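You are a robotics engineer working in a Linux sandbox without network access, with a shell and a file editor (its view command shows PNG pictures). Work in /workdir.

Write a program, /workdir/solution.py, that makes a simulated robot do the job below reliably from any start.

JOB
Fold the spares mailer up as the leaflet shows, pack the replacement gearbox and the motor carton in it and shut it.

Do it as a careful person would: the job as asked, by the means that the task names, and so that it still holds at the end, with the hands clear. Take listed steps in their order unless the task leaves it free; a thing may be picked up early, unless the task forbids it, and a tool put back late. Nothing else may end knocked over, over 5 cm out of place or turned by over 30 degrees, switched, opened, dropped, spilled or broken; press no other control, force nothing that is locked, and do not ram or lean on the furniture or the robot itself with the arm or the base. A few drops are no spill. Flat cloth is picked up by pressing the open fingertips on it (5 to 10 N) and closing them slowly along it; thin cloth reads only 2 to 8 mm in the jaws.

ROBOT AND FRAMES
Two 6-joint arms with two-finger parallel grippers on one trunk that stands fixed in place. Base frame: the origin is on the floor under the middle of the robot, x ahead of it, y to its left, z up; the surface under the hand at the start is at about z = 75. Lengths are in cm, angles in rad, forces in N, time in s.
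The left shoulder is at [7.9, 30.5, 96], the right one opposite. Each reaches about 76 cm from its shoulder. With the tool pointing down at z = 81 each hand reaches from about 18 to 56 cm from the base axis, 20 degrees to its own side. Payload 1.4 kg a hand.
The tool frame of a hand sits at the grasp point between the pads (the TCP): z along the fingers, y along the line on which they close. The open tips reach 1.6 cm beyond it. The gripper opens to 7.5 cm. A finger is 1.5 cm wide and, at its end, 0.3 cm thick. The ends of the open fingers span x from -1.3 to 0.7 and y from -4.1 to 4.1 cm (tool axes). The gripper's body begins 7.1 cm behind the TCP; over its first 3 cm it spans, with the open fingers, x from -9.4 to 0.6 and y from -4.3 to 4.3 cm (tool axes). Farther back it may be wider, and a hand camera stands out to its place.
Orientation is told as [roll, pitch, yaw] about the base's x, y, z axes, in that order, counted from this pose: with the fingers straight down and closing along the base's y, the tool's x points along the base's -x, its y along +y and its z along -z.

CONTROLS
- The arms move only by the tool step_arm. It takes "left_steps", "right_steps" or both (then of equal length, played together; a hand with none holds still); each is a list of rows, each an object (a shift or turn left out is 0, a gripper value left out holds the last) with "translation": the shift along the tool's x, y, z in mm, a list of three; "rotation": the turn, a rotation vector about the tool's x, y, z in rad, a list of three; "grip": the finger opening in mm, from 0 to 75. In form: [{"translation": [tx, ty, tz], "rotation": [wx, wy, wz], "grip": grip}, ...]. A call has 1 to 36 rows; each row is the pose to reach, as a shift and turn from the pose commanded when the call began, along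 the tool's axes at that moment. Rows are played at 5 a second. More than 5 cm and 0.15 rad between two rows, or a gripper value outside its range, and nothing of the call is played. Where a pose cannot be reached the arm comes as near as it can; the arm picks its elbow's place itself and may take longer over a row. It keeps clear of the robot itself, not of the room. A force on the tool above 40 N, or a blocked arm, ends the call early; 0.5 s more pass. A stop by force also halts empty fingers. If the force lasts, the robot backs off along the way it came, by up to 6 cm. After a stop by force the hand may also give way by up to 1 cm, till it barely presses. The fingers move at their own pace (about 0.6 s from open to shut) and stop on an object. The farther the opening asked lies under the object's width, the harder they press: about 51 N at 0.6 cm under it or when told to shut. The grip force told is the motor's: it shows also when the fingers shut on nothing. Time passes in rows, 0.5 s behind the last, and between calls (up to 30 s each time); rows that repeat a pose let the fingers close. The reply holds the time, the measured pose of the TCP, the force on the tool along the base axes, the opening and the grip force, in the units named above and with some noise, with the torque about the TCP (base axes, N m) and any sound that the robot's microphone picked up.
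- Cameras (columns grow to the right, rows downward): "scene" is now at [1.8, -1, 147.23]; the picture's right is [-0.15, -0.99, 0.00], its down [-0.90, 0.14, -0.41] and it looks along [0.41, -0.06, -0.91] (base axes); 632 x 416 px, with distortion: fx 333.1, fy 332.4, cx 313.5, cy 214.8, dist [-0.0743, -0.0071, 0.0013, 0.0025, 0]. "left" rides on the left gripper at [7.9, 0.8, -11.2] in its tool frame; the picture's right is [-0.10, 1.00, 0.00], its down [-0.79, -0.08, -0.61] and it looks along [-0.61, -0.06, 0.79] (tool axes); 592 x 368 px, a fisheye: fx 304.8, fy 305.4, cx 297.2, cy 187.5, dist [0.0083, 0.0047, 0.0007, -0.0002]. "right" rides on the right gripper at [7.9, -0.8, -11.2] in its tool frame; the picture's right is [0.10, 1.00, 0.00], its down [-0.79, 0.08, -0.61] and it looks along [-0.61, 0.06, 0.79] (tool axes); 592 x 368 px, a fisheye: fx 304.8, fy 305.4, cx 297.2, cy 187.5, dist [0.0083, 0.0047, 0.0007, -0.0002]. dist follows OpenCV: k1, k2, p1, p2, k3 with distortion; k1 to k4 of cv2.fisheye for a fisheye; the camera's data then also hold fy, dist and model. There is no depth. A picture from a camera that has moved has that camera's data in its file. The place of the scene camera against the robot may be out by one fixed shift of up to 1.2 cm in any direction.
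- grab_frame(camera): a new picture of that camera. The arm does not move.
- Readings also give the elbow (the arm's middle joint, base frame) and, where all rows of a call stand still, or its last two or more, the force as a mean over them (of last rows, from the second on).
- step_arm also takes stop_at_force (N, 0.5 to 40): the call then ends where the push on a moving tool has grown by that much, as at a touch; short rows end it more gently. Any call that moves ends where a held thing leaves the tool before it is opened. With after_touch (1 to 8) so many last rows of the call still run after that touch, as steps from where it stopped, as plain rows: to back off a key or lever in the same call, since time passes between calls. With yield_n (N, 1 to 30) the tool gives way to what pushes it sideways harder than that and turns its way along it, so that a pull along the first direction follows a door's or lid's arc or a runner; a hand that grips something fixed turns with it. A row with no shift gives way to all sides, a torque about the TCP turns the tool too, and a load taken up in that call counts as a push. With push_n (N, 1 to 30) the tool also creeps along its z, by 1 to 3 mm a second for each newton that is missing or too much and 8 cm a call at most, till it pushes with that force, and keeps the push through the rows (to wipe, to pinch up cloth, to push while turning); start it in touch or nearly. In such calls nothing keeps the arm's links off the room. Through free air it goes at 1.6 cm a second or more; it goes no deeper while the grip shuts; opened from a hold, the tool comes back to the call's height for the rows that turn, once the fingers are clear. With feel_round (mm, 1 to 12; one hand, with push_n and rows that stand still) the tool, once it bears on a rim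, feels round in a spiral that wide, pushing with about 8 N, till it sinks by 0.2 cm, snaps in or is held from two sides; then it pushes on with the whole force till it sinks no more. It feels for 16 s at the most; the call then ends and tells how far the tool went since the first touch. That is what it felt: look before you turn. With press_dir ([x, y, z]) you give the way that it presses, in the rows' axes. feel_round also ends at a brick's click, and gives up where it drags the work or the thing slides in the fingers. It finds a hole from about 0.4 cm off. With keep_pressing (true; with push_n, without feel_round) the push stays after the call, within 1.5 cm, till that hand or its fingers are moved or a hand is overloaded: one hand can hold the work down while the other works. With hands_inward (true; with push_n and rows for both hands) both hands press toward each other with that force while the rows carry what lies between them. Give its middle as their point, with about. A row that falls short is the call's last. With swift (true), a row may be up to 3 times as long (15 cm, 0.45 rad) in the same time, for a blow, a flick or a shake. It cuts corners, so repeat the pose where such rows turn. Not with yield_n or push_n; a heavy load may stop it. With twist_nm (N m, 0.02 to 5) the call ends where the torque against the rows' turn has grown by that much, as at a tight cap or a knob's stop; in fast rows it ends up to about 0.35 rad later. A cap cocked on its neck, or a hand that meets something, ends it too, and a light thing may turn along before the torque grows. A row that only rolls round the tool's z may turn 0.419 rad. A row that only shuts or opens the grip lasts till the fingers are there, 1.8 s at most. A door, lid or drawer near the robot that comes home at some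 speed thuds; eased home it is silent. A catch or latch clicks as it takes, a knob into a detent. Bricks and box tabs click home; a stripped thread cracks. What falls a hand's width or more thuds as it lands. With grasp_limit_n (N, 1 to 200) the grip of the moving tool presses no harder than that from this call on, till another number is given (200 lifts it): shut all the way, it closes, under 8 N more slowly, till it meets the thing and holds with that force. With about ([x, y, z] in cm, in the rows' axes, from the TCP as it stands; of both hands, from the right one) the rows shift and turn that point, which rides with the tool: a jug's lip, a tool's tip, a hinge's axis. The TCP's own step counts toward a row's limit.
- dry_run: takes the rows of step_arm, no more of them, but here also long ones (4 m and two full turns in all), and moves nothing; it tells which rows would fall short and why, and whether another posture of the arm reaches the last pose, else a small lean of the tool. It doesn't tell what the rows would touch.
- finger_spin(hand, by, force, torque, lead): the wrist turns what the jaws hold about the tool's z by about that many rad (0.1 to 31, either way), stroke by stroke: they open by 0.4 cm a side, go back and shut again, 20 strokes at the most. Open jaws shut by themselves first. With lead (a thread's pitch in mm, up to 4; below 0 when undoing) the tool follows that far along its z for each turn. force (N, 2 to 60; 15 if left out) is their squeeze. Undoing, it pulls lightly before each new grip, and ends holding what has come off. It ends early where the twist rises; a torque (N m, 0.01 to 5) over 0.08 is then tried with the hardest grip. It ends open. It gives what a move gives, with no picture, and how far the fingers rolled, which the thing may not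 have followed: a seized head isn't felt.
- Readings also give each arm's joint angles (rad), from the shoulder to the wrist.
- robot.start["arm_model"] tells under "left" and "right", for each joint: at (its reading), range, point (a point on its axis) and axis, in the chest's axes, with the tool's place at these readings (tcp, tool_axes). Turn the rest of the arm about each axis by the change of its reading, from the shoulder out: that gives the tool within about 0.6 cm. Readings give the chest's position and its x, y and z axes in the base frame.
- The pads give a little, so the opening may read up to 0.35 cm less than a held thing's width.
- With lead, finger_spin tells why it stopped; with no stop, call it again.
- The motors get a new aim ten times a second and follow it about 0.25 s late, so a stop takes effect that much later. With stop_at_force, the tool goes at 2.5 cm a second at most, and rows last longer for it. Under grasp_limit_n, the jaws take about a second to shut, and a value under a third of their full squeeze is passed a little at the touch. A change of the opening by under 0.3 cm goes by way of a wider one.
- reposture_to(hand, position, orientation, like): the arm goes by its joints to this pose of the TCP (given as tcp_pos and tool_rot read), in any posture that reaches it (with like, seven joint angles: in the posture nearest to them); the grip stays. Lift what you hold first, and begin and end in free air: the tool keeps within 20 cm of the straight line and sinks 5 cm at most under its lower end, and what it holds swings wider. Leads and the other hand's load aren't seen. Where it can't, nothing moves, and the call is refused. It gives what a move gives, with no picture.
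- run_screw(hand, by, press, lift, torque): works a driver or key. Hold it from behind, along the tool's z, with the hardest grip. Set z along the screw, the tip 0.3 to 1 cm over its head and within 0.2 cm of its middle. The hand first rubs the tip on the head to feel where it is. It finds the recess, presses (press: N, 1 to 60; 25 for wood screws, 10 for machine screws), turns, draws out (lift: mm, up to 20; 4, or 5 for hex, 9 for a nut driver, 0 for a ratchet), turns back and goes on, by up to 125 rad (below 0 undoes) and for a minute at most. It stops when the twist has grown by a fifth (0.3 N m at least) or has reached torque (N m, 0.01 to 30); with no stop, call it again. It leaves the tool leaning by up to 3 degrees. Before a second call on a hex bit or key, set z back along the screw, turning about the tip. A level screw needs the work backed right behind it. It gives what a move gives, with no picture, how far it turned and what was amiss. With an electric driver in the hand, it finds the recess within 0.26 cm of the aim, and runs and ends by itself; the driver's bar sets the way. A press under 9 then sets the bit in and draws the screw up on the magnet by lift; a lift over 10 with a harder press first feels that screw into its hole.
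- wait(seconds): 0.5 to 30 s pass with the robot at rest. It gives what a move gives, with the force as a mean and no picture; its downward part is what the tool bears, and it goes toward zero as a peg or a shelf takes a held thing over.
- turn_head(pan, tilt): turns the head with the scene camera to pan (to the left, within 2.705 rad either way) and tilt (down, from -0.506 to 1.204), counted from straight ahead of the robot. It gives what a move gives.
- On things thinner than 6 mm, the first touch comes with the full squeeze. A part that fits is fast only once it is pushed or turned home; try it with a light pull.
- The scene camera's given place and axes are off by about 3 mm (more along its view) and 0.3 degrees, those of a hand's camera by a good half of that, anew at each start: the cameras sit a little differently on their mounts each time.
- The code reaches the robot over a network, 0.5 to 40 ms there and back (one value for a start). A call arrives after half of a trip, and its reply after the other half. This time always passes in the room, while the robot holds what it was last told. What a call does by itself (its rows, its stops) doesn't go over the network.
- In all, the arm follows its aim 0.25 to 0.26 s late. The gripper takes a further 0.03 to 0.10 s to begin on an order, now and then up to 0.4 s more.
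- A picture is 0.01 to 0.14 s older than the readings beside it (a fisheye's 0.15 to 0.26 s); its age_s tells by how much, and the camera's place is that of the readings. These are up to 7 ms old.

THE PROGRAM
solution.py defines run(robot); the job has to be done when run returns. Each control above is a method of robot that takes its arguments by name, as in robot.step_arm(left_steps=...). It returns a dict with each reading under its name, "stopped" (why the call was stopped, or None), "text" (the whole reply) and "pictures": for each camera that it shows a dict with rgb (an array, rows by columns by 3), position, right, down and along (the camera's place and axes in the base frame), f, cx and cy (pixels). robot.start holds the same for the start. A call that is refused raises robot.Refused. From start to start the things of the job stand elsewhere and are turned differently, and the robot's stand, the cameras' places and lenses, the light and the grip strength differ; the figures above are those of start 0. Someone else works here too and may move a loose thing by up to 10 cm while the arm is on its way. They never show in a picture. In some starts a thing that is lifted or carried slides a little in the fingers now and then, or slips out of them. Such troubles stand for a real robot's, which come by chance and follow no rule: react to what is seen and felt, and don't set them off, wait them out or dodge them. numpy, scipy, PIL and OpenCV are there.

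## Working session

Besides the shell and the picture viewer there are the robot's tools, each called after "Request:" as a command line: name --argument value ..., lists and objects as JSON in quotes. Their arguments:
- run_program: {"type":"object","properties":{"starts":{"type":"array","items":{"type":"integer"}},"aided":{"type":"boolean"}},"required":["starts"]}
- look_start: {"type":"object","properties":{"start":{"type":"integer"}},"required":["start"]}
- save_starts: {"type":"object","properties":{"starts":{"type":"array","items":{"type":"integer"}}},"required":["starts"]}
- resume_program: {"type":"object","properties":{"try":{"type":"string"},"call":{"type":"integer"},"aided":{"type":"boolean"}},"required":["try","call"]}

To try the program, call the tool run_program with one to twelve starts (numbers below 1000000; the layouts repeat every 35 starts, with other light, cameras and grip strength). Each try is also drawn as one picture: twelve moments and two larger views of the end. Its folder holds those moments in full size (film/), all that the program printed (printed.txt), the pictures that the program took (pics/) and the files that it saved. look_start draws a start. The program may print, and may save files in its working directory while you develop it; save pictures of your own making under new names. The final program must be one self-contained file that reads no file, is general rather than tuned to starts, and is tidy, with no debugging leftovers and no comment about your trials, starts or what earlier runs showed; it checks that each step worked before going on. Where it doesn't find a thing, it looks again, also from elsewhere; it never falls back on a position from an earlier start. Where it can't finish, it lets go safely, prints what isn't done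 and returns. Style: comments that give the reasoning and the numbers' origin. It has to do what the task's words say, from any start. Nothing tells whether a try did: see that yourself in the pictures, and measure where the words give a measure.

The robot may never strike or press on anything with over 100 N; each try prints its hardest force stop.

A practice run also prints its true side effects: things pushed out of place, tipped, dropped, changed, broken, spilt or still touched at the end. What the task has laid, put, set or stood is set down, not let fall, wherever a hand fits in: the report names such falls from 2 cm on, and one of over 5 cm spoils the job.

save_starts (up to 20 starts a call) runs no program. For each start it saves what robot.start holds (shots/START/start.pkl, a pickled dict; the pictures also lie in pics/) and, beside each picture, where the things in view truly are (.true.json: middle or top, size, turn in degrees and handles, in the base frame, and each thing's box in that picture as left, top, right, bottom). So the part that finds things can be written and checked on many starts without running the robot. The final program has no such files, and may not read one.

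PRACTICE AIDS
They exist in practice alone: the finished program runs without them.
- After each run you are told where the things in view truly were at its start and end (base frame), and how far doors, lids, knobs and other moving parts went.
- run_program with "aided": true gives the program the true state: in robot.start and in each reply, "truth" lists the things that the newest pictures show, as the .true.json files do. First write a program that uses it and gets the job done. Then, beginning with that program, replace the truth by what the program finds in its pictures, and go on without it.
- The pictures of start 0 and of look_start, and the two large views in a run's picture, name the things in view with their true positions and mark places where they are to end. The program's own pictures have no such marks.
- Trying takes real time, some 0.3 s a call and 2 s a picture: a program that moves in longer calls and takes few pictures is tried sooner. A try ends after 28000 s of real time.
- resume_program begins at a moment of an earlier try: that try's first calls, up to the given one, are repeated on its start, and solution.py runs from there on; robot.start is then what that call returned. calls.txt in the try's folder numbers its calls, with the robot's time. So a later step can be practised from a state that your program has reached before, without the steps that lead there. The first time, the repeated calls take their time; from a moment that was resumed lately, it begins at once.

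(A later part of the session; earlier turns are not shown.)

```bash
cd /workdir && ls && wc -l src/*.py dev/*.py && cat src/p1.py
```

```text
__pycache__
dev
pics
runs
shots
solution.py
src
start0
tmp
   304 src/p1.py
   482 src/p2.py
   801 src/p3.py
     1 dev/cal24.py
    38 dev/cam0.py
    22 dev/e1.py
    10 dev/e10.py
     6 dev/e11.py
     8 dev/e12.py
    14 dev/e13.py
    14 dev/e14.py
    11 dev/e15.py
    13 dev/e16.py
    13 dev/e17.py
    13 dev/e18.py
    14 dev/e19.py
    22 dev/e2.py
    11 dev/e20.py
     4 dev/e21.py
     5 dev/e22.py
    13 dev/e23.py
    30 dev/e3.py
    21 dev/e4.py
    13 dev/e5.py
    17 dev/e6.py
    14 dev/e7.py
    24 dev/e8.py
    24 dev/e9.py
    79 dev/fit0.py
    25 dev/h.py
    77 dev/lib0.py
    17 dev/mont.py
    28 dev/off.py
    61 dev/real.py
   167 dev/rep.py
    60 dev/spy.py
     6 dev/st.py
     4 dev/te.py
    16 dev/track.py
  2502 total
"""Fold a roll-end mailer, pack the gearbox and the motor carton in it and shut it.

The blank is slid square to the robot, and its long walls are raised by one hand from each side.
The box is then turned to face the robot. While one hand holds its front wall, the other folds the
ears in, rolls the side wall over them and folds the lid's wing; then the hands change over. The
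parts are set down inside, the box is turned sideways again, and the lid is tucked in.

Two things shape every step. The card springs back to about 0.6 of the angle it was bent to, less
8 degrees, so each crease is bent far past square and held there for a while. And the arms are soft
and misread their own pose, so they are calibrated on the blank, and push by leading their joints.

Lengths are in cm and in the base frame, forces in N; creases and leans are in degrees.
"""
import re
from functools import partial

import cv2
import numpy as np
from scipy.spatial.transform import Rotation

TABLE = 75.0                        # height of the table top, from the task
UP = np.array([0.0, 0.0, 1.0])
HANDS = ("left", "right")
SIGN = {"left": 1, "right": -1}     # the side of the base's y axis that an arm is on
OTHER = {"left": "right", "right": "left"}


class Failed(Exception):
    """A step went wrong; the text says what was seen or felt."""


def unit(v):
    v = np.asarray(v, float)
    return v / np.linalg.norm(v, axis=-1, keepdims=True)


def turn(vector):
    """The matrix of a rotation vector."""
    return cv2.Rodrigues(np.asarray(vector, float))[0]


def turn_of(matrix):
    """The rotation vector of a matrix."""
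    return Rotation.from_matrix(matrix).as_rotvec()


def about_z(angle):
    return turn([0, 0, angle])


def wrap(angle, period=2 * np.pi):
    return (angle + period / 2) % period - period / 2


def cosd(degrees):
    return np.cos(np.radians(degrees))


def sind(degrees):
    return np.sin(np.radians(degrees))


# ------------------------------------------------------------------------------------ arms

# Link lengths and joint ranges are those of robot.start["arm_model"].
SHOULDER = np.array([6.0, 30.0, 96.0])
SHOULDER_OFFSET, UPPER_ARM, FOREARM, ELBOW_OFFSET, WRIST_LINK = 2.0, 26.4, 24.5, 6.0, 7.4
WRIST_IN_TOOL = np.array([-4.4, 0.0, -16.63])
JOINT_LOW = np.array([-2.58, -1.536, 0.035, -1.536, 0.035, -2.059])
JOINT_HIGH = np.array([3.019, 2.059, 3.054, 1.536, 3.106, 2.059])
STIFFNESS = np.array([80, 80, 80, 10, 10, 10]) * 100.0   # N cm/rad: joint torque over joint lag
TOOL_DOWN = np.diag([-1.0, 1.0, -1.0])
PLATE = (18.3, 88.2)                # the hand's bulk must be ahead of this x or above this z (by dry_run)
WRIST_MOTOR = 7.0                   # how far it stands out from the wrist, as the head camera shows
TIP = np.array([0.0, 0.0, 1.3])     # where the shut fingertips touch, in the tool frame


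def forward(hand, q):
    """The fingertips' place and the tool's axes, and each joint's place and axis."""
    s = SIGN[hand]
    shoulder = SHOULDER * [1, s, 1]
    plane = about_z(-s * q[0])
    pivot = shoulder + plane[:, 0] * SHOULDER_OFFSET
    elbow = pivot + plane @ turn([0, q[1], 0]) @ [0, 0, UPPER_ARM]
    fore = plane @ turn([0, q[1] + q[2] - np.pi / 2, 0])
    knuckle = elbow + fore @ [FOREARM, 0, ELBOW_OFFSET]
    link = fore @ turn([0, q[3] - np.pi / 2, 0])
    wrist = knuckle - link[:, 2] * WRIST_LINK
    flange = link @ turn([s * (q[4] - np.pi / 2), 0, 0])
    axes = flange @ about_z(s * q[5]) @ TOOL_DOWN
    places = np.array([shoulder, pivot, elbow, knuckle, wrist, wrist])
    spins = np.array([-s * UP, plane[:, 1], plane[:, 1], plane[:, 1], s * link[:, 0], s * flange[:, 2]])
    return wrist + axes @ (TIP - WRIST_IN_TOOL), axes, places, spins


def inverse(hand, tip, axes):
    """The joint angles for a pose, and the room (rad) left to the nearest limit."""
    s = SIGN[hand]
    wrist = tip + axes @ (WRIST_IN_TOOL - TIP) - SHOULDER * [1, s, 1]
    bearing = np.arctan2(wrist[1], wrist[0])
    local = about_z(-bearing) @ axes @ TOOL_DOWN
    pitch = np.arctan2(local[0, 2], local[2, 2])
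    roll = -np.arcsin(np.clip(local[1, 2], -1, 1))
    spin = np.arctan2(local[1, 0], local[1, 1])
    out = np.hypot(wrist[0], wrist[1]) - SHOULDER_OFFSET + WRIST_LINK * np.sin(pitch)
    up = wrist[2] + WRIST_LINK * np.cos(pitch)
    fore, span = np.hypot(FOREARM, ELBOW_OFFSET), np.hypot(out, up)
    bend = np.arccos(np.clip((span ** 2 - UPPER_ARM ** 2 - fore ** 2) / (2 * UPPER_ARM * fore), -1, 1))
    lift = np.arctan2(out, up) - np.arctan2(fore * np.sin(bend), UPPER_ARM + fore * np.cos(bend))
    elbow = bend + np.arctan2(ELBOW_OFFSET, FOREARM)
    q = np.array([-s * bearing, lift, elbow, pitch + np.pi - lift - elbow, np.pi / 2 + s * roll, s * spin])
    return q, min((q - JOINT_LOW).min(), (JOINT_HIGH - q).min(), (UPPER_ARM + fore - span) / 10)


class Pose:
    """The point between the fingertips, the tool's axes, the opening and the force (N) to exert."""

    def __init__(self, tip, axes, grip=0.0, force=(0, 0, 0)):
        self.tip, self.axes, self.grip, self.force = np.asarray(tip, float), axes, grip, np.asarray(force, float)

    def shifted(self, by):
        return Pose(self.tip + by, self.axes, self.grip, self.force)

    def raised(self, by):
        return self.shifted(by * UP)

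    def backed(self, by):
        """Drawn back along the fingers."""
        return self.shifted(-by * self.axes[:, 2])

    def gripping(self, grip):
        return Pose(self.tip, self.axes, grip, self.force)

    def pushing(self, force):
        return Pose(self.tip, self.axes, self.grip, force * np.ones(3))

    def carried(self, start, end):
        """Riding with the mailer from one place (x, y, yaw) to another."""
        swing = about_z(end[2] - start[2])
        return Pose(swing @ (self.tip - [*start[:2], 0]) + [*end[:2], 0], swing @ self.axes, self.grip)

    def bulk(self):
        """The middles of the hand's bulky parts: camera, wrist, the body's corners and the fingers' roots."""
        pairs = [(-7.8, 3, -8.5), (-1, 3, -8.5), (-6, self.grip / 2 + 1, -5.5), (-1, self.grip / 2 + 0.7, -4.5)]
        points = [(8.5, 0, -12), WRIST_IN_TOOL] + [(x, s * y, z) for x, y, z in pairs for s in (1, -1)]
        return self.tip + (points - TIP) @ self.axes.T

    def toward(self, other, share):
        swing = turn(share * turn_of(other.axes @ self.axes.T))
        return Pose(self.tip + share * (other.tip - self.tip), swing @ self.axes, other.grip,
                    self.force + share * (other.force - self.force))


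class Arms:
    """Moves the hands to true poses; `error(hand, q)` tells how the truth differs from the readings."""

    def __init__(self, robot, error):
        self.robot, self.error, self.reply = robot, error, robot.start
        self.clicks = 0                 # how many have been heard
        self.rack = (np.inf, -np.inf)   # the near corner of the rack to the right of the table, once it is seen
        self.sent = {hand: self.reading(hand) for hand in HANDS}
        self.aim = {hand: self.pose(hand) for hand in HANDS}

    def call(self, control, **arguments):
        self.reply = getattr(self.robot, control)(**arguments)
        self.clicks += "click" in self.reply["text"]

    def joints(self, hand):
        return np.delete(np.array(self.reply[hand + "_joint angles"], float), 2)  # the third is a dummy

    def width(self, hand):
        return self.reply[hand + "_width"]

    def reading(self, hand):
        axes = Rotation.from_euler("xyz", self.reply[hand + "_tool_rot"]).as_matrix() @ TOOL_DOWN
        return Pose(self.reply[hand + "_tcp_pos"] + axes @ TIP, axes, self.width(hand))

    def pose(self, hand):
        """Where the hand truly is."""
        read, off = self.reading(hand), self.error(hand, self.joints(hand))
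        return Pose(read.tip + off[:3], turn(off[3:]) @ read.axes, read.grip)

    def order(self, hand, pose):
        """The pose to command so that the hand truly comes to `pose`."""
        asked = pose
        for _ in range(2):
            off = self.error(hand, inverse(hand, asked.tip, asked.axes)[0])
            asked = Pose(pose.tip - off[:3], turn(-off[3:]) @ pose.axes, pose.grip)
        if pose.force.any():
            # The joints are springs: lead each by the torque that the force asks of it.
            q = inverse(hand, asked.tip, asked.axes)[0]
            tip, _, places, spins = forward(hand, q)
            lead = np.cross(spins, tip - places) @ pose.force / STIFFNESS
            asked = Pose(*forward(hand, q + lead)[:2], pose.grip)
        for _ in range(20):             # tip the hand forward until its camera is off the robot's plate
            if np.any(asked.bulk()[0, ::2] > PLATE):
                break
            asked.axes = turn([0, 0.02, 0]) @ asked.axes
        return asked

    def exerted(self, hand):
        """The force at the fingertips, from how far the joints lag; friction blurs each lag alike."""
        q, sent = self.joints(hand), self.sent[hand]
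        tip, _, places, spins = forward(hand, q)
        lag = inverse(hand, sent.tip, sent.axes)[0] - q
        return np.linalg.lstsq(np.cross(spins, tip - places) / STIFFNESS[:, None], lag, rcond=None)[0]

    def room(self, hand, pose):
        """How far a pose is from the joints' ends (rad), and from the robot's own plate and the rack (dm)."""
        asked = self.order(hand, pose)
        q, joints = inverse(hand, asked.tip, asked.axes)
        x, _, z = asked.bulk().T
        plate = min(np.maximum(x - PLATE[0], z - PLATE[1]).min(), asked.tip[0] - PLATE[0] + 1.5)
        _, _, places, spins = forward(hand, q)
        x, y, _ = np.vstack([pose.bulk(), places[4] + WRIST_MOTOR * SIGN[hand] * spins[4]]).T
        rack = np.maximum(self.rack[0] - x, y - self.rack[1]).min() - 4         # the radius of those parts
        return min(joints, plate / 10, rack / 10)

    def sweep(self, hand, pose):
        """A way through free air on which each joint turns steadily, so that none meets its end."""
        ends = self.aim[hand], pose
        first, last = (inverse(hand, asked.tip, asked.axes)[0] for asked in (self.order(hand, end) for end in ends))
        path = []
        for share in (0.2, 0.4, 0.6, 0.8):
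            q = first + share * (last - first)
            (tip, axes, _, _), off = forward(hand, q), self.error(hand, q)
            height = ends[0].toward(pose, share).tip[2]
            path.append(Pose([*(tip + off[:3])[:2], height], turn(off[3:]) @ axes, pose.grip))
        return path + [pose]

    def move(self, paths, speed=20.0, settle=0, tries=3):
        """Take each hand named in `paths` through its poses at `speed` cm/s, in step with the other."""
        paths = {hand: [path] if isinstance(path, Pose) else list(path) for hand, path in paths.items()}
        rows = {hand: [self.aim[hand]] for hand in paths}
        for leg in range(max(map(len, paths.values()))):
            ends = {hand: (rows[hand][-1], path[min(leg, len(path) - 1)]) for hand, path in paths.items()}
            # Five rows are played a second, and a row may turn by 0.15 rad at most.
            asked = [(self.order(hand, a), self.order(hand, b)) for hand, (a, b) in ends.items()]
            count = int(np.ceil(max(max(np.linalg.norm(b.tip - a.tip) / (speed / 5),
                                        np.linalg.norm(turn_of(b.axes @ a.axes.T)) / 0.12, 1)
                                    for a, b in asked)))
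            for a, b in ends.values():
                if b.tip[2] < TABLE + 0.8:      # land at 2.5 cm/s, or the touch is a blow
                    count = max(count, int(np.ceil((a.tip[2] - b.tip[2]) / 0.51)))
            for hand, (a, b) in ends.items():
                rows[hand] += [a.toward(b, (k + 1) / count) for k in range(count)]
        rows = {hand: poses[1:] + poses[-1:] * settle for hand, poses in rows.items()}
        for first in range(0, len(next(iter(rows.values()))), 36):
            self._play({hand: poses[first:first + 36] for hand, poses in rows.items()}, tries)

    def wait(self, seconds):
        self.call("wait", seconds=seconds)

    def steps(self, hand, orders):
        """The rows of step_arm for poses to command."""
        origin = self.sent[hand]
        return [{"translation": (10 * (origin.axes.T @ (p.tip - p.axes @ TIP - origin.tip) + TIP)).tolist(),
                 "rotation": turn_of(origin.axes.T @ p.axes).tolist(),
                 "grip": float(np.clip(10 * p.grip, 0, 75))} for p in orders]

    def reaches(self, hand, poses):
        steps = self.steps(hand, [self.order(hand, pose) for pose in poses])
        return "fall short" not in self.robot.dry_run(**{hand + "_steps": steps})["text"]

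    def _play(self, rows, tries):
        orders = {hand: [self.sent[hand]] for hand in rows}
        for hand, poses in rows.items():
            for pose in poses:
                last, asked = orders[hand][-1], self.order(hand, pose)
                for _ in range(3):      # at a joint's end, give up some of the lean rather than the place
                    q = inverse(hand, asked.tip, asked.axes)[0]
                    asked.axes = forward(hand, np.clip(q, JOINT_LOW + 0.02, JOINT_HIGH - 0.02))[1]
                angle = np.linalg.norm(turn_of(asked.axes @ last.axes.T))
                asked.axes = last.toward(asked, 0.148 / max(angle, 0.148)).axes
                orders[hand].append(asked)
        self.call("step_arm", **{hand + "_steps": self.steps(hand, orders[hand][1:]) for hand in rows})
        for hand in rows:
            self.sent[hand], self.aim[hand] = orders[hand][-1], rows[hand][-1]
        stopped, text = self.reply["stopped"], self.reply["text"]
        if not stopped and "out of reach" not in text:
            return
        # A stop slackens both arms. Most come from the joints' friction on top of a push, or from jaws
        # that close further as card gives way, so the rest of the way is tried again, slowly.
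        done = re.search(r"row (\d+)", text)
        rest = {hand: rows[hand][int(done[1]) - bool(stopped):] if done else [] for hand in rows}
        rest = {hand: rest.get(hand, []) + [self.aim[hand]] for hand in HANDS}
        short = max(map(float, re.findall(r"short by ([\d.]+) cm", text)), default=0)
        self.anchor()
        if "click" in text:             # a tab has gone home, and the push has done its work
            rest.update({hand: [self.aim[hand]] for hand in rows})
        if tries > 1 and "leant on" not in text:
            self.move(rest, 6, 1, tries - 1)
        elif stopped or short > 1.5 or any(np.linalg.norm(self.aim[h].tip - rest[h][-1].tip) > 2 for h in rows):
            raise Failed(stopped or "a pose is out of reach")

    def anchor(self):
        """Make the commanded poses known again, by commanding those that are read."""
        for hand in HANDS:
            self.sent[hand], self.aim[hand] = self.reading(hand), self.pose(hand).gripping(self.aim[hand].grip)
            try:
                self.call("reposture_to", hand=hand, position=self.reply[hand + "_tcp_pos"],
                          orientation=self.reply[hand + "_tool_rot"])
            except self.robot.Refused:
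                pass                    # the reading is within a few millimetres of the command anyway
```

```bash
cd /workdir && cat src/p2.py
```

```text
# ---------------------------------------------------------------------------------- the mailer

CARD = 0.25                         # the card's thickness, as the jaws read it
HALF_LENGTH, HALF_WIDTH, HEIGHT, LID = 8.83, 4.65, 5.88, 8.97       # from crease to crease, as in cut_blank


def mirrored(half):
    return half + [(-x, y) for x, y in reversed(half)]


def cut_blank():
    """Each panel's parent, a point of its crease, the way it points from there, and its outline.

    Measured on hand camera pictures of the flat blank: x runs along the base, y toward the lid.
    """
    ear = np.array([(8.49, 4.95), (12.2, 5.05), (12.65, 5.4), (12.65, 8.7), (10.3, 10.22), (8.49, 10.3)])
    panels = {
        "base": (None, (0, 0), (1, 0), mirrored([(8.83, -4.65), (8.83, 4.65)])),
        "front wall": ("base", (0, -4.65), (0, -1),
                       mirrored([(8.49, -4.65), (8.49, -10.5), (1.1, -10.5), (0.5, -9.5)])),
        "back wall": ("base", (0, 4.65), (0, 1), mirrored([(8.49, 4.65), (8.49, 10.53)])),
        "lid": ("back wall", (0, 10.53), (0, 1), mirrored([(7.7, 10.53), (7.7, 19.5)])),
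        "tuck flap": ("lid", (0, 19.5), (0, 1),
                      mirrored([(7.25, 19.5), (7.25, 22.65), (7.08, 23.5), (6.6, 24.2), (5.9, 24.68), (5.05, 24.85)]))}
    on_each_side = {
        "front ear": ("front wall", 8.49, ear * [1, -1]),
        "back ear": ("back wall", 8.49, ear),
        "wing": ("lid", 7.7, [(7.7, 10.85), (8.7, 10.9), (10.2, 11.7), (11.5, 12.9), (12.65, 14.6),
                              (12.65, 17.1), (7.7, 18.9)]),
        "outer wall": ("base", 8.83, [(8.83, -4.75), (14.72, -4.75), (14.72, 4.75), (8.83, 4.75)]),
        "wall top": ("outer wall", 14.72, [(14.72, -4.4), (15.41, -4.37), (15.41, 4.37), (14.72, 4.4)]),
        "inner wall": ("wall top", 15.41, [(15.41, -4.37), (21.05, -4.1), (21.05, -1), (21.35, -0.9),
                                           (21.35, 0.9), (21.05, 1), (21.05, 4.1), (15.41, 4.37)])}
    for side in HANDS:              # left and right as the robot sees them when the front wall faces it
        s = -SIGN[side]
        for name, (parent, crease, outline) in on_each_side.items():
            parent = parent if parent in panels else f"{side} {parent}"
            panels[f"{side} {name}"] = (parent, (s * crease, 0), (s, 0), np.array(outline) * [s, 1])
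    return {name: (parent, *(np.insert(np.array(v, float), 2, 0, -1) for v in rest))
            for name, (parent, *rest) in panels.items()}


PANELS = cut_blank()


def fold(place, angle):
    """Each panel's corners and normal, for a mailer at `place` (x, y, yaw) with its creases at `angle`."""
    frames, panels = {None: (about_z(place[2]), np.array([place[0], place[1], TABLE + CARD / 2]))}, {}
    for name, (parent, point, way, outline) in PANELS.items():
        axes, origin = frames[parent]
        bent = axes @ turn(np.radians(angle.get(name, 0)) * np.array([way[1], -way[0], 0]))
        frames[name] = bent, origin + (axes - bent) @ point
        panels[name] = outline @ bent.T + frames[name][1], bent[:, 2]
    return panels


def rim_of_blank():
    """Points 4 mm apart on the flat blank's rim, and the rim's outward normals there."""
    outlines = [outline for *_, outline in PANELS.values()]

    def on_card(point):
        return any(cv2.pointPolygonTest(np.float32(o[:, :2]), tuple(point[:2]), True) > -0.3 for o in outlines)

    rim = []
    for outline in outlines:
        for a, b in zip(outline, np.roll(outline, 1, 0)):
            count, normal = int(np.linalg.norm(b - a) / 0.4), np.cross(unit(b - a), UP)
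            points = [a + (b - a) * (k + 0.5) / count for k in range(count)]
            rim += [(point, n) for point in points for n in (normal, -normal) if not on_card(point + 0.8 * n)]
    return np.array(rim).transpose(1, 0, 2)


RIM, RIM_NORMALS = rim_of_blank()
PARTS = {"gearbox": (11.4, 2.6, 2.1), "motor carton": (5.2, 2.8, 2.0)}      # length, width, height


def footprint(name, place):
    corners = np.array([(1, 1, 0), (1, -1, 0), (-1, -1, 0), (-1, 1, 0)]) * PARTS[name] / 2
    return corners @ about_z(place[2]).T + [place[0], place[1], TABLE]


# ------------------------------------------------------------------------------------- seeing

PER_CM = 4                          # pixels of the map, about what the head camera resolves
CORNER = np.array([-66.0, 0.0])     # y and x of the map's first pixel: y runs along rows, x down columns
MAP_X, MAP_Y = np.mgrid[CORNER[1]:96:1 / PER_CM, CORNER[0]:70:1 / PER_CM]
PANS = (0, 0.45, -0.45)             # the head's turns that between them show the whole table
MISFIT = 60                         # cm2 of card where none should be, or the reverse: a panel's worth


def on_map(points):
    return (np.asarray(points)[..., 1::-1] - CORNER) * PER_CM


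def paint(polygons, shape=MAP_X.shape, fine=1):
    """How much of each pixel the polygons (in pixels) cover, drawn `fine` times finer."""
    canvas = np.zeros((shape[0] * fine, shape[1] * fine), np.uint8)
    for polygon in polygons:
        cv2.fillPoly(canvas, [np.int32(np.round(16 * ((polygon + 0.5) * fine - 0.5)))], 255, shift=4)
    return cv2.resize(canvas, shape[::-1], interpolation=cv2.INTER_AREA) / np.float32(255)


def blur(image, sigma):
    return cv2.GaussianBlur(np.float32(image), (0, 0), sigma)


def distance_from(mask):
    """Each map pixel's distance in cm from the nearest pixel of the mask."""
    return cv2.distanceTransform(np.uint8(~mask), cv2.DIST_L2, 5) / PER_CM


def hue_of(rgb):
    return np.log((rgb[..., 0] + 4) / (rgb[..., 2] + 4))


def two_hues(pixels):
    """The hues of the grey table and of the brown card, from pixels that show both."""
    lit = hue_of(pixels[pixels[..., 0] > 0.55 * np.percentile(pixels[..., 0], 90)])
    table, card = np.percentile(lit, [20, 95])
    for _ in range(5):
        split = (table + card) / 2
        table, card = np.median(lit[lit <= split]), np.median(lit[lit >= split])
    return table, max(card, table + 0.2)


class Camera:
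    """A picture and the place it was taken from."""

    def __init__(self, picture):
        self.rgb, self.position = np.float32(picture["rgb"]), np.array(picture["position"], float)
        self.axes = turn(turn_of(np.column_stack([picture[axis] for axis in ("right", "down", "along")])))
        self.lens = picture

    def pixels(self, points, shift=np.zeros(6)):
        """Where points appear when the camera is moved and turned by `shift`."""
        x, y, z = np.moveaxis((points - self.position - shift[:3]) @ turn(shift[3:]) @ self.axes, -1, 0)
        k = self.lens["dist"]
        if self.lens["model"] == "fisheye":
            radius = np.hypot(x, y) + 1e-9
            angle = np.arctan2(radius, z)
            gain = angle * np.polyval([*k[::-1], 1], np.minimum(angle, 1.5) ** 2) / radius
            u, v = x * gain, y * gain
        else:
            x, y = x / np.maximum(z, 1e-3), y / np.maximum(z, 1e-3)
            r2 = np.minimum(x * x + y * y, 2.0)
            gain = np.polyval([k[4], k[1], k[0], 1], r2)
            u = x * gain + 2 * k[2] * x * y + k[3] * (r2 + 2 * x * x)
            v = y * gain + 2 * k[3] * x * y + k[2] * (r2 + 2 * y * y)
        return np.stack([u * self.lens["f"] + self.lens["cx"], v * self.lens["fy"] + self.lens["cy"]], -1)

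    def colours(self, x, y, height, place=(0, 0, 0)):
        """The picture's colours at a grid of points, told from a place (x, y, yaw) on the table."""
        points = np.stack(np.broadcast_arrays(x, y, height), -1) @ about_z(place[2]).T + [*place[:2], TABLE]
        return cv2.remap(self.rgb, np.float32(self.pixels(points)), None, cv2.INTER_LINEAR)

    def overhead(self, height=0.0):
        """The picture as a map of the plane at `height` over the table."""
        return self.colours(MAP_X, MAP_Y, height)

    def cast(self, points, height=0.0):
        """Where points show on that map."""
        rays = points - self.position
        return on_map(self.position + rays * (TABLE + height - self.position[2]) / np.minimum(rays[..., 2:], -5))


class Calibration:
    """How each hand's true pose differs from its readings, learnt from its camera's views of the blank.

    The difference is taken as a sum of small causes, each scaled to its usual size: zero errors
    of the joints, the mounts of the gripper and of the shoulder, and sag under the links' weight.
    """
    CAUSES = 21

    def __init__(self):
        self.mean = {hand: np.zeros(self.CAUSES) for hand in HANDS}
        self.spread = {hand: np.eye(self.CAUSES) for hand in HANDS}

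    @staticmethod
    def effects(hand, q, point=None):
        """How each cause shifts (cm) and turns (rad) a point of the hand, the fingertips if none is given."""
        tip, axes, places, spins = forward(hand, q)
        point = tip if point is None else point

        def turning(about, through):
            return np.radians(np.vstack([np.cross(about, point - through).T, about.T]))

        # The links' weights (N) and middles, and from them the torque (N m) on each joint.
        weights = np.array([14.4, 9.6, 4.6, 3.9, 6.9])
        middles = np.vstack([(places[1:5] + places[2:6]) / 2, tip + axes @ [-4.4, 0, -10.3]])
        load = [weights[j - 1:] @ np.cross(UP, middles[j - 1:] - places[j]) @ spins[j] / 100 for j in range(1, 5)]
        joints, still = turning(spins, places), np.zeros((3, 3))
        return np.hstack([1.5 * joints, 0.15 * np.vstack([axes, still]), 0.3 * turning(axes.T, tip),
                          np.vstack([np.eye(3), still]), turning(np.eye(3)[:2], places[0]),
                          joints[:, 1:5] * (np.array(load) - [7, 5, 0.5, 0]) * [0.1, 0.1, 0.5, 0.5]])

    def __call__(self, hand, q):
        return self.effects(hand, q) @ self.mean[hand]

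    def correct(self, hand, q, camera):
        shift = self.effects(hand, q, camera.position) @ self.mean[hand]
        camera.position, camera.axes = camera.position + shift[:3], turn(shift[3:]) @ camera.axes

    def learn(self, hand, q, camera, place, scatter):
        """Take in one view of the flat blank at `place`; tells whether its rim was found."""
        effects, spread = self.effects(hand, q, camera.position), self.spread[hand]
        self.correct(hand, q, camera)
        # What the causes leave unexplained in a single view: about 1 mm and 0.2 degrees.
        doubt = effects @ spread @ effects.T + (scatter * np.diag([0.08] * 3 + [0.0035] * 3)) ** 2
        shift, noise, found = self.fit_rim(camera, place, 4 * doubt)
        surprise = shift @ np.linalg.solve(doubt + noise, shift)
        if found < 70 or surprise > 60:             # under 28 cm of rim, or ten times the surprise to expect
            return False
        gain = spread @ effects.T @ np.linalg.inv(doubt + noise)
        self.mean[hand] = self.mean[hand] + gain @ shift
        self.spread[hand] = spread - gain @ effects @ spread
        return True

    @staticmethod
    def fit_rim(camera, place, doubt):
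        """The camera's shift that lays the rim on the card's edges, its covariance, and how many points fit."""
        rgb = blur(camera.rgb, 0.8)
        light = rgb.sum(-1) / np.percentile(rgb.sum(-1), 90)
        hues = two_hues(rgb)
        brown = (hue_of(rgb) - hues[0]) / (hues[1] - hues[0])
        card = np.float32(brown * light / np.median(light[brown > min(0.6, np.percentile(brown, 99))]))
        square = np.ones((9, 9), np.uint8)
        fingers = cv2.dilate(cv2.erode(np.uint8(light < 0.42), square), square, iterations=2)
        points = RIM @ about_z(place[2]).T + [place[0], place[1], TABLE + CARD]
        outward = RIM_NORMALS @ about_z(place[2]).T
        shift, prior = np.zeros(6), np.linalg.inv(doubt)
        for reach in (60, 45, 30, 20, 12, 8, 5, 4, 4):      # pixels; 6 degrees are 32 of them
            seen = camera.pixels(points, shift)
            normal = unit(camera.pixels(points + 0.05 * np.cross(UP, outward), shift) - seen) @ [[0, 1], [-1, 0]]
            steps = np.arange(-reach - 1.5, reach + 1.6, 0.5)
            line = np.float32(seen[:, None] + steps[:, None] * normal[:, None])
            value = cv2.remap(card, line, None, cv2.INTER_LINEAR)
            hidden = cv2.remap(fingers, line, None, cv2.INTER_NEAREST, borderValue=1) > 0
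            drop = np.where(hidden[:, :-6] | hidden[:, 6:], 0, value[:, :-6] - value[:, 6:]).clip(1e-3)
            steps = steps[3:-3]
            nearest = steps[(drop.clip(0, 0.8) * (1 - 0.4 * abs(steps) / reach)).argmax(1)]
            drop *= abs(steps - nearest[:, None]) <= 3
            edge = seen + normal * ((drop ** 4) @ steps / (drop ** 4).sum(1))[:, None]
            clear, scatter = drop.max(1) > 0.3, max(0.7, reach / 5)
            for _ in range(3):
                misses = np.array([((camera.pixels(points, shift + 1e-4 * step) - edge) * normal).sum(1)
                                   for step in np.eye(7, 6, -1)])
                slopes = (misses[1:] - misses[0]) / 1e-4
                weight = clear / (scatter ** 2 + misses[0] ** 2) / 4        # neighbours err alike
                knowledge = slopes * weight @ slopes.T + prior
                shift = shift - np.linalg.solve(knowledge, slopes * weight @ misses[0] + prior @ shift)
        return shift, np.linalg.inv(knowledge), np.sum(clear & (abs(misses[0]) < 1))


class Eyes:
    """Follows the mailer with the head camera: its `place` and each crease's `angle` in degrees."""

    def __init__(self, arms):
        self.arms, self.place, self.angle = arms, None, dict.fromkeys(PANELS, 0.0)
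        self.pan = self.contrast = None
        self.rise = 0.0                                 # how much higher the camera is than it says
        self.backdrop = np.zeros(MAP_X.shape, bool)     # other brown things, such as the leaflet's drawings

    def grab(self, camera):
        return Camera(self.arms.robot.grab_frame(camera=camera)["pictures"][camera])

    def from_hand(self, hand):
        camera = self.grab(hand)
        self.arms.error.correct(hand, self.arms.joints(hand), camera)
        return camera

    def snap(self, pan=0):
        if pan != self.pan:
            self.arms.call("turn_head", pan=pan, tilt=1.06)         # this tilt centres the working place
            self.pan = pan
        self.camera = self.grab("scene")
        self.camera.position[2] += self.rise
        self.develop()

    def develop(self):
        """Sort the map's pixels into card, not card, and those that tell nothing."""
        self.rgb = blur(self.camera.overhead(), 0.6)
        middle = (abs(MAP_X - 42) < 18) & (abs(MAP_Y) < 35)
        self.light = self.rgb[..., 1] / np.percentile(self.rgb[middle, 1], 80)
        hue, (table, card) = hue_of(self.rgb), two_hues(self.rgb[middle])
        self.contrast = self.contrast or card - table       # learnt once, while the blank is flat and well lit
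        brown = (hue - np.median(hue[middle & (self.light > 0.6) & (hue < table + self.contrast / 2)])) / self.contrast
        self.card = np.clip(1.6 * brown - 0.3, 0, 1)
        self.hidden = self.robot_mask() | (MAP_X < PLATE[0] + 2)
        covered = self.hidden | (distance_from((self.light < 0.3) & (brown < 0.4)) < 0.6)
        _, patch, sizes, _ = cv2.connectedComponentsWithStats(np.uint8(~covered & (self.card < 0.5)))
        covered |= sizes[patch, cv2.CC_STAT_AREA] < 25 * PER_CM ** 2         # such as the carton in the box
        self.telling = np.where(self.card > 0.5, ~self.backdrop & (MAP_X > PLATE[0]), ~covered)

    def robot_mask(self):
        """The map's pixels that the arms may hide, from hulls a little wider than their parts."""
        cube = np.array(list(np.ndindex(2, 2, 2))) * 2 - 1
        ball = np.vstack([unit(cube), np.eye(3), -np.eye(3)])
        parts = []
        for hand in HANDS:
            tip, _, places, spins = forward(hand, self.arms.joints(hand))
            pose = self.arms.pose(hand)
            jaw = pose.grip / 2

            def on_tool(*points):
                return [pose.tip + pose.axes @ (np.array([x, s * y, z]) - TIP) for x, y, z in points for s in (1, -1)]

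            joints = places + pose.tip - tip
            parts += [(joints[1:3], 8), (joints[2:4], 7), (joints[3:5], 5.5), ([joints[4] + WRIST_MOTOR * SIGN[hand] * spins[4]], 6),
                      (on_tool(WRIST_IN_TOOL, (-4.4, 0, -10)), 5),
                      (on_tool((0.7, jaw, 1.3), (-0.4, jaw, 1.3), (0.7, jaw + 2.3, -6), (-7.5, jaw + 2.3, -5.2)), 1),
                      (on_tool((0.6, 4.9, -7), (-9.4, 4.9, -7), (0.6, 4.9, -10), (-9.4, 4.9, -10)), 1.2),
                      (on_tool((0, 0.5, -9.5), (8.3, 0.8, -12)), 2), (on_tool((8.3, 0.8, -12)), 3.2)]
        return paint([cv2.convexHull(np.float32(self.camera.cast(np.vstack([p + radius * ball for p in points]))))
                      for points, radius in parts]) > 0

    def outline(self, place, angle):
        """Both faces of every panel as polygons on the map."""
        return [self.camera.cast(corners + face * normal) for corners, normal in fold(place, angle).values()
                for face in (-CARD / 2, CARD / 2)]

    def fit(self, place, angle, leeway):
        """Lay the mailer's outline on the card pixels; gives the cost, the place and the angles.

        The creases in `leeway` may differ from `angle` by about so many degrees.
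        """
        names = list(leeway)
        reach = np.vstack(self.outline(place, angle) + self.outline(place, self.angle))
        low = np.int32(np.clip(reach.min(0) - 6 * PER_CM, 0, np.array(MAP_X.shape[::-1]) - 2))
        high = np.int32(np.maximum(reach.max(0) + 6 * PER_CM, low + 2))
        window = np.s_[low[1]:high[1], low[0]:high[0]]
        card, telling = self.card[window], self.telling[window]

        def miss(values, sigma):
            polygons = self.outline(values[:3], {**angle, **dict(zip(names, values[3:]))})
            return blur((paint([p - low for p in polygons], card.shape, 3) - card) * telling, sigma).ravel()

        values = expected = np.array([*place, *(angle[name] for name in names)], float)
        prior = (PER_CM / np.array([6, 6, 0.5, *leeway.values()])) ** 2
        nudges = np.array([0.12, 0.12, 0.01] + [1.5] * len(names))
        for sigma in (5, 5, 5, 5, 2.5, 2.5, 2.5, 1, 1, 1):
            now = miss(values, sigma)
            nudges = -nudges                                # one-sided slopes err less when they alternate
            slopes = np.array([miss(values + step, sigma) - now for step in np.diag(nudges)]) / nudges[:, None]
            step = np.linalg.solve(slopes @ slopes.T + np.diag(prior), slopes @ now + prior * (values - expected))
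            values = values - np.clip(step, -15 * abs(nudges), 15 * abs(nudges))
        cost = np.sum(miss(values, 1) ** 2) + prior @ (values - expected) ** 2
        return cost / PER_CM ** 2, values[:3], {**angle, **dict(zip(names, values[3:]))}

    def search(self, near, angle):
        """The likeliest places of the mailer on the whole table, one for each sixth of a turn."""
        evidence = np.float32((2 * self.card - 1) * self.telling)
        evidence[(MAP_X > 78) | (abs(MAP_Y) > 52)] = -0.5           # beyond the table's free part
        evidence, found = np.pad(evidence, 60), []
        for yaw in np.radians(np.arange(0, 360, 6)):
            polygons = self.outline([*near[:2], yaw], angle)
            low, high = np.vstack(polygons).min(0), np.vstack(polygons).max(0)
            shape = paint([p - low + 8 for p in polygons], tuple(np.int32(high - low)[::-1] + 16))
            _, score, _, at = cv2.minMaxLoc(cv2.matchTemplate(evidence, 2 * shape - (blur(shape, 3) > 0.02), cv2.TM_CCORR))
            found.append((score, *(near[:2] + (at - low - 52)[::-1] / PER_CM), yaw))
        return [np.array(best[1:]) for best in sorted((max(found[k:k + 10]) for k in range(0, 60, 10)), reverse=True)]

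    def find_blank(self):
        """Find the flat blank, and from its size on the map the head camera's true height."""
        for pan in PANS:
            self.snap(pan)
            fits = [self.fit(place, self.angle, {}) for place in self.search([40, 0], self.angle)[:2]]
            cost, self.place, _ = min(fits, key=lambda fit: fit[0])
            if cost < 2 * MISFIT:
                break
        else:
            raise Failed("the flat mailer is not to be seen")
        told, rises, costs = self.camera.position[2] - self.rise, (-2, -1, 0, 1, 2), []
        for rise in rises:
            self.camera.position[2] = told + rise
            self.develop()
            costs.append(self.fit(self.place, self.angle, {})[0])
        curve = np.polyfit(rises, costs, 2)
        self.rise = np.clip(-curve[1] / (2 * max(curve[0], 1e-3)), -1.8, 1.8)
        self.camera.position[2] = told + self.rise
        self.develop()
        self.place = self.fit(self.place, self.angle, {})[1]
        blank = distance_from(paint(self.outline(self.place, self.angle)) > 0)
        self.backdrop = distance_from((self.card > 0.5) & (blank > 1.5)) < 0.6

    def find_rack(self):
        """The near corner of the rack's blue post, which stands 3 cm beside the table, or None."""
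        red, green, blue = np.moveaxis(self.rgb, -1, 0)
        post = distance_from((blue < 1.7 * red + 8) | (blue < 1.3 * green) | (MAP_Y > -30)) > 0.7
        return (MAP_X[post].min() + 3.5, MAP_Y[post].max() - 2.5) if post.sum() > 5 * PER_CM ** 2 else None

    def look(self, hoped=None):
        """Follow the mailer; `hoped` holds the angles that the creases just worked on should have."""
        self.snap()
        hoped = hoped or {}
        leeway = {name: 15 if name in hoped else 5 for name in PANELS if name in hoped or abs(self.angle[name]) > 0}
        guesses = [{name: angle + share * (hoped.get(name, angle) - angle) for name, angle in self.angle.items()}
                   for share in ((1, 0.5, 0) if hoped else (0,))]
        fits = [self.fit(self.place, angle, leeway) for angle in guesses]
        if min(fit[0] for fit in fits) > MISFIT / 2:        # it may have been moved
            fits += [self.fit(place, angle, leeway) for angle in guesses[::2]
                     for place in self.search(self.place, angle)[:2]]
        # A crease that the hands hide fits at any angle, so the other guesses must be better by some cm2.
        cost, place, angle = min(fits, key=lambda fit: fit[0] + 3 * (fit is not fits[0]))
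        if cost > MISFIT:
            raise Failed("the mailer doesn't look as it should")
        self.place, self.angle = np.array([*place[:2], self.place[2] + wrap(place[2] - self.place[2])]), angle

    def find_part(self, name, camera=None, near=None, radius=12):
        """Where a part lies (x, y, yaw), or None: in the head's last picture, or `near` a place in a hand's."""
        length, width, height = PARTS[name]
        dark = name == "gearbox"        # it is black all over; the carton is white with a blue band at one end
        rgb = (camera or self.camera).overhead(height / 2 if dark else height)
        if camera is None:
            region, slant = (MAP_X < 72) & (abs(MAP_Y) < 62) & ~self.hidden, np.array([0.5, 0])
        else:
            region = np.hypot(MAP_X - near[0], MAP_Y - near[1]) < radius
            slant = (near[:2] - camera.position[:2]) / (camera.position[2] - TABLE)
        light = rgb / (np.percentile(rgb[region], 85, axis=0) + 1)
        if dark:
            light = cv2.morphologyEx(light, cv2.MORPH_OPEN, np.ones((5, 5)))         # wipes out its glints
            wide = cv2.morphologyEx(light, cv2.MORPH_CLOSE, np.ones((19, 19)))      # keeps only wider dark things
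            light = np.clip(1 + light - wide, 0.45, 1)
            region &= blur(light[..., 1], 2) < 0.65
        else:
            region &= distance_from(blur(light[..., 2] - 1.25 * light[..., 0], 1) > 0.1) < 2.8
            region &= blur(light[..., 1], 3) > 0.65
        half = int(length / 2 + 2.35) * PER_CM
        yaws = np.radians(np.arange(0, 180 if dark else 360, 3))[:, None, None]
        x, y = np.mgrid[-half:half + 1, -half:half + 1] / PER_CM
        along, across = x * np.cos(yaws) + y * np.sin(yaws), y * np.cos(yaws) - x * np.sin(yaws)
        if dark:                        # seen aslant, its sides add to its outline
            length = length + height * abs(slant[0] * np.cos(yaws) + slant[1] * np.sin(yaws))
            width = width + height * abs(slant[1] * np.cos(yaws) - slant[0] * np.sin(yaws))
        outside = np.maximum(abs(along) - length / 2, abs(across) - width / 2)
        shapes = -1.0 * (outside < 0) if dark else (outside < 0) * np.where(along < 0.75 - length / 2, -2, 1)
        # The correlation of the red channel with each turned shape, over the shape and a margin round it.
        masks = np.float32(outside < 1.4).reshape(len(yaws), -1)
        shapes = np.array([blur(shape, 1).ravel() for shape in shapes])
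        shapes = unit(masks * (shapes - ((shapes * masks).sum(1) / masks.sum(1))[:, None]))
        patches = np.lib.stride_tricks.sliding_window_view(np.pad(np.float32(light[..., 0]), half), x.shape)
        patches = patches[region].reshape(-1, x.size)
        scores = patches @ shapes.T / np.sqrt(patches ** 2 @ masks.T - (patches @ masks.T) ** 2 / masks.sum(1) + 0.1)
        if scores.max(initial=0) < (0.7 if dark else 0.54):
            return None
        pixel, yaw = np.unravel_index(scores.argmax(), scores.shape)
        return np.array([MAP_X[region][pixel], MAP_Y[region][pixel], yaws.flat[yaw]])

    def offset_in_box(self, name, raised=0.0):
        """How far a part in the open box, or `raised` over it, is to the left of its middle, or None."""
        length, _, height = PARTS[name]
        x, y = np.mgrid[-11:11.01:1 / PER_CM, -5:4.3:1 / PER_CM]
        table = np.percentile(self.rgb[(abs(MAP_X - 42) < 18) & (abs(MAP_Y) < 35)], 80, axis=0)
        light = blur(self.camera.colours(x, y, CARD + height + raised, self.place), 0.8) / table
        if name != "gearbox":           # nothing else in the box is both bright and not brown
            white = (light[..., 2] > np.maximum(0.8 * light[..., 0], 0.33)) & (abs(x) < 7.7) & (y > -3)
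            return -np.mean(x[white]) if white.sum() > 5 * PER_CM ** 2 else None
        # The fingers may hide the gearbox's middle, so look for its ends: steps to black, a length apart.
        shade = cv2.blur(np.log(np.clip(light[..., 0], 0.15, 0.45)), (3, 1))
        step, span = shade[4:] - shade[:-4], round(length * PER_CM)
        first, last = (-step).max(1)[:-span].clip(0), step.max(1)[span:].clip(0)
        both = first * last
        return -(x[2 + both.argmax(), 0] + length / 2) if both.max() > 0.1 else None

    def lid_height(self, hand):
        """How high the card stands at the front wall, for a hand that looks across the box from behind."""
        camera = self.from_hand(hand)
        x, z = np.mgrid[-2:2:0.2, 3:12:0.1]
        brown = np.median(hue_of(camera.colours(x, -HALF_WIDTH, z, self.place)), 0) > np.mean(two_hues(camera.rgb))
        return z[0, -1 if brown.all() else brown.argmin()]

    def free_table(self, parts):
        """The map's pixels where the table holds nothing but the blank and the parts at the given places."""
        plain = (abs(self.light - blur(self.light, 4)) < 0.07) & (self.light > 0.5) & (self.card < 0.5)
        edge = MAP_X[(plain[:, abs(MAP_Y[0]) < 36].mean(1) > 0.25).argmax(), 0]
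        ours = self.outline(self.place, self.angle) + [on_map(footprint(*part)) for part in parts.items()]
        free = (plain | (distance_from(paint(ours) > 0) < 2.5)) & (MAP_X >= edge)
        # Narrow gaps are cut off: through them the table's colour runs on into the leaflet's.
        patches = cv2.connectedComponents(np.uint8(distance_from(~free) > 2))[1]
        column, row = np.int32(on_map(self.place))
        return distance_from(patches == patches[row, column]) < 2
```

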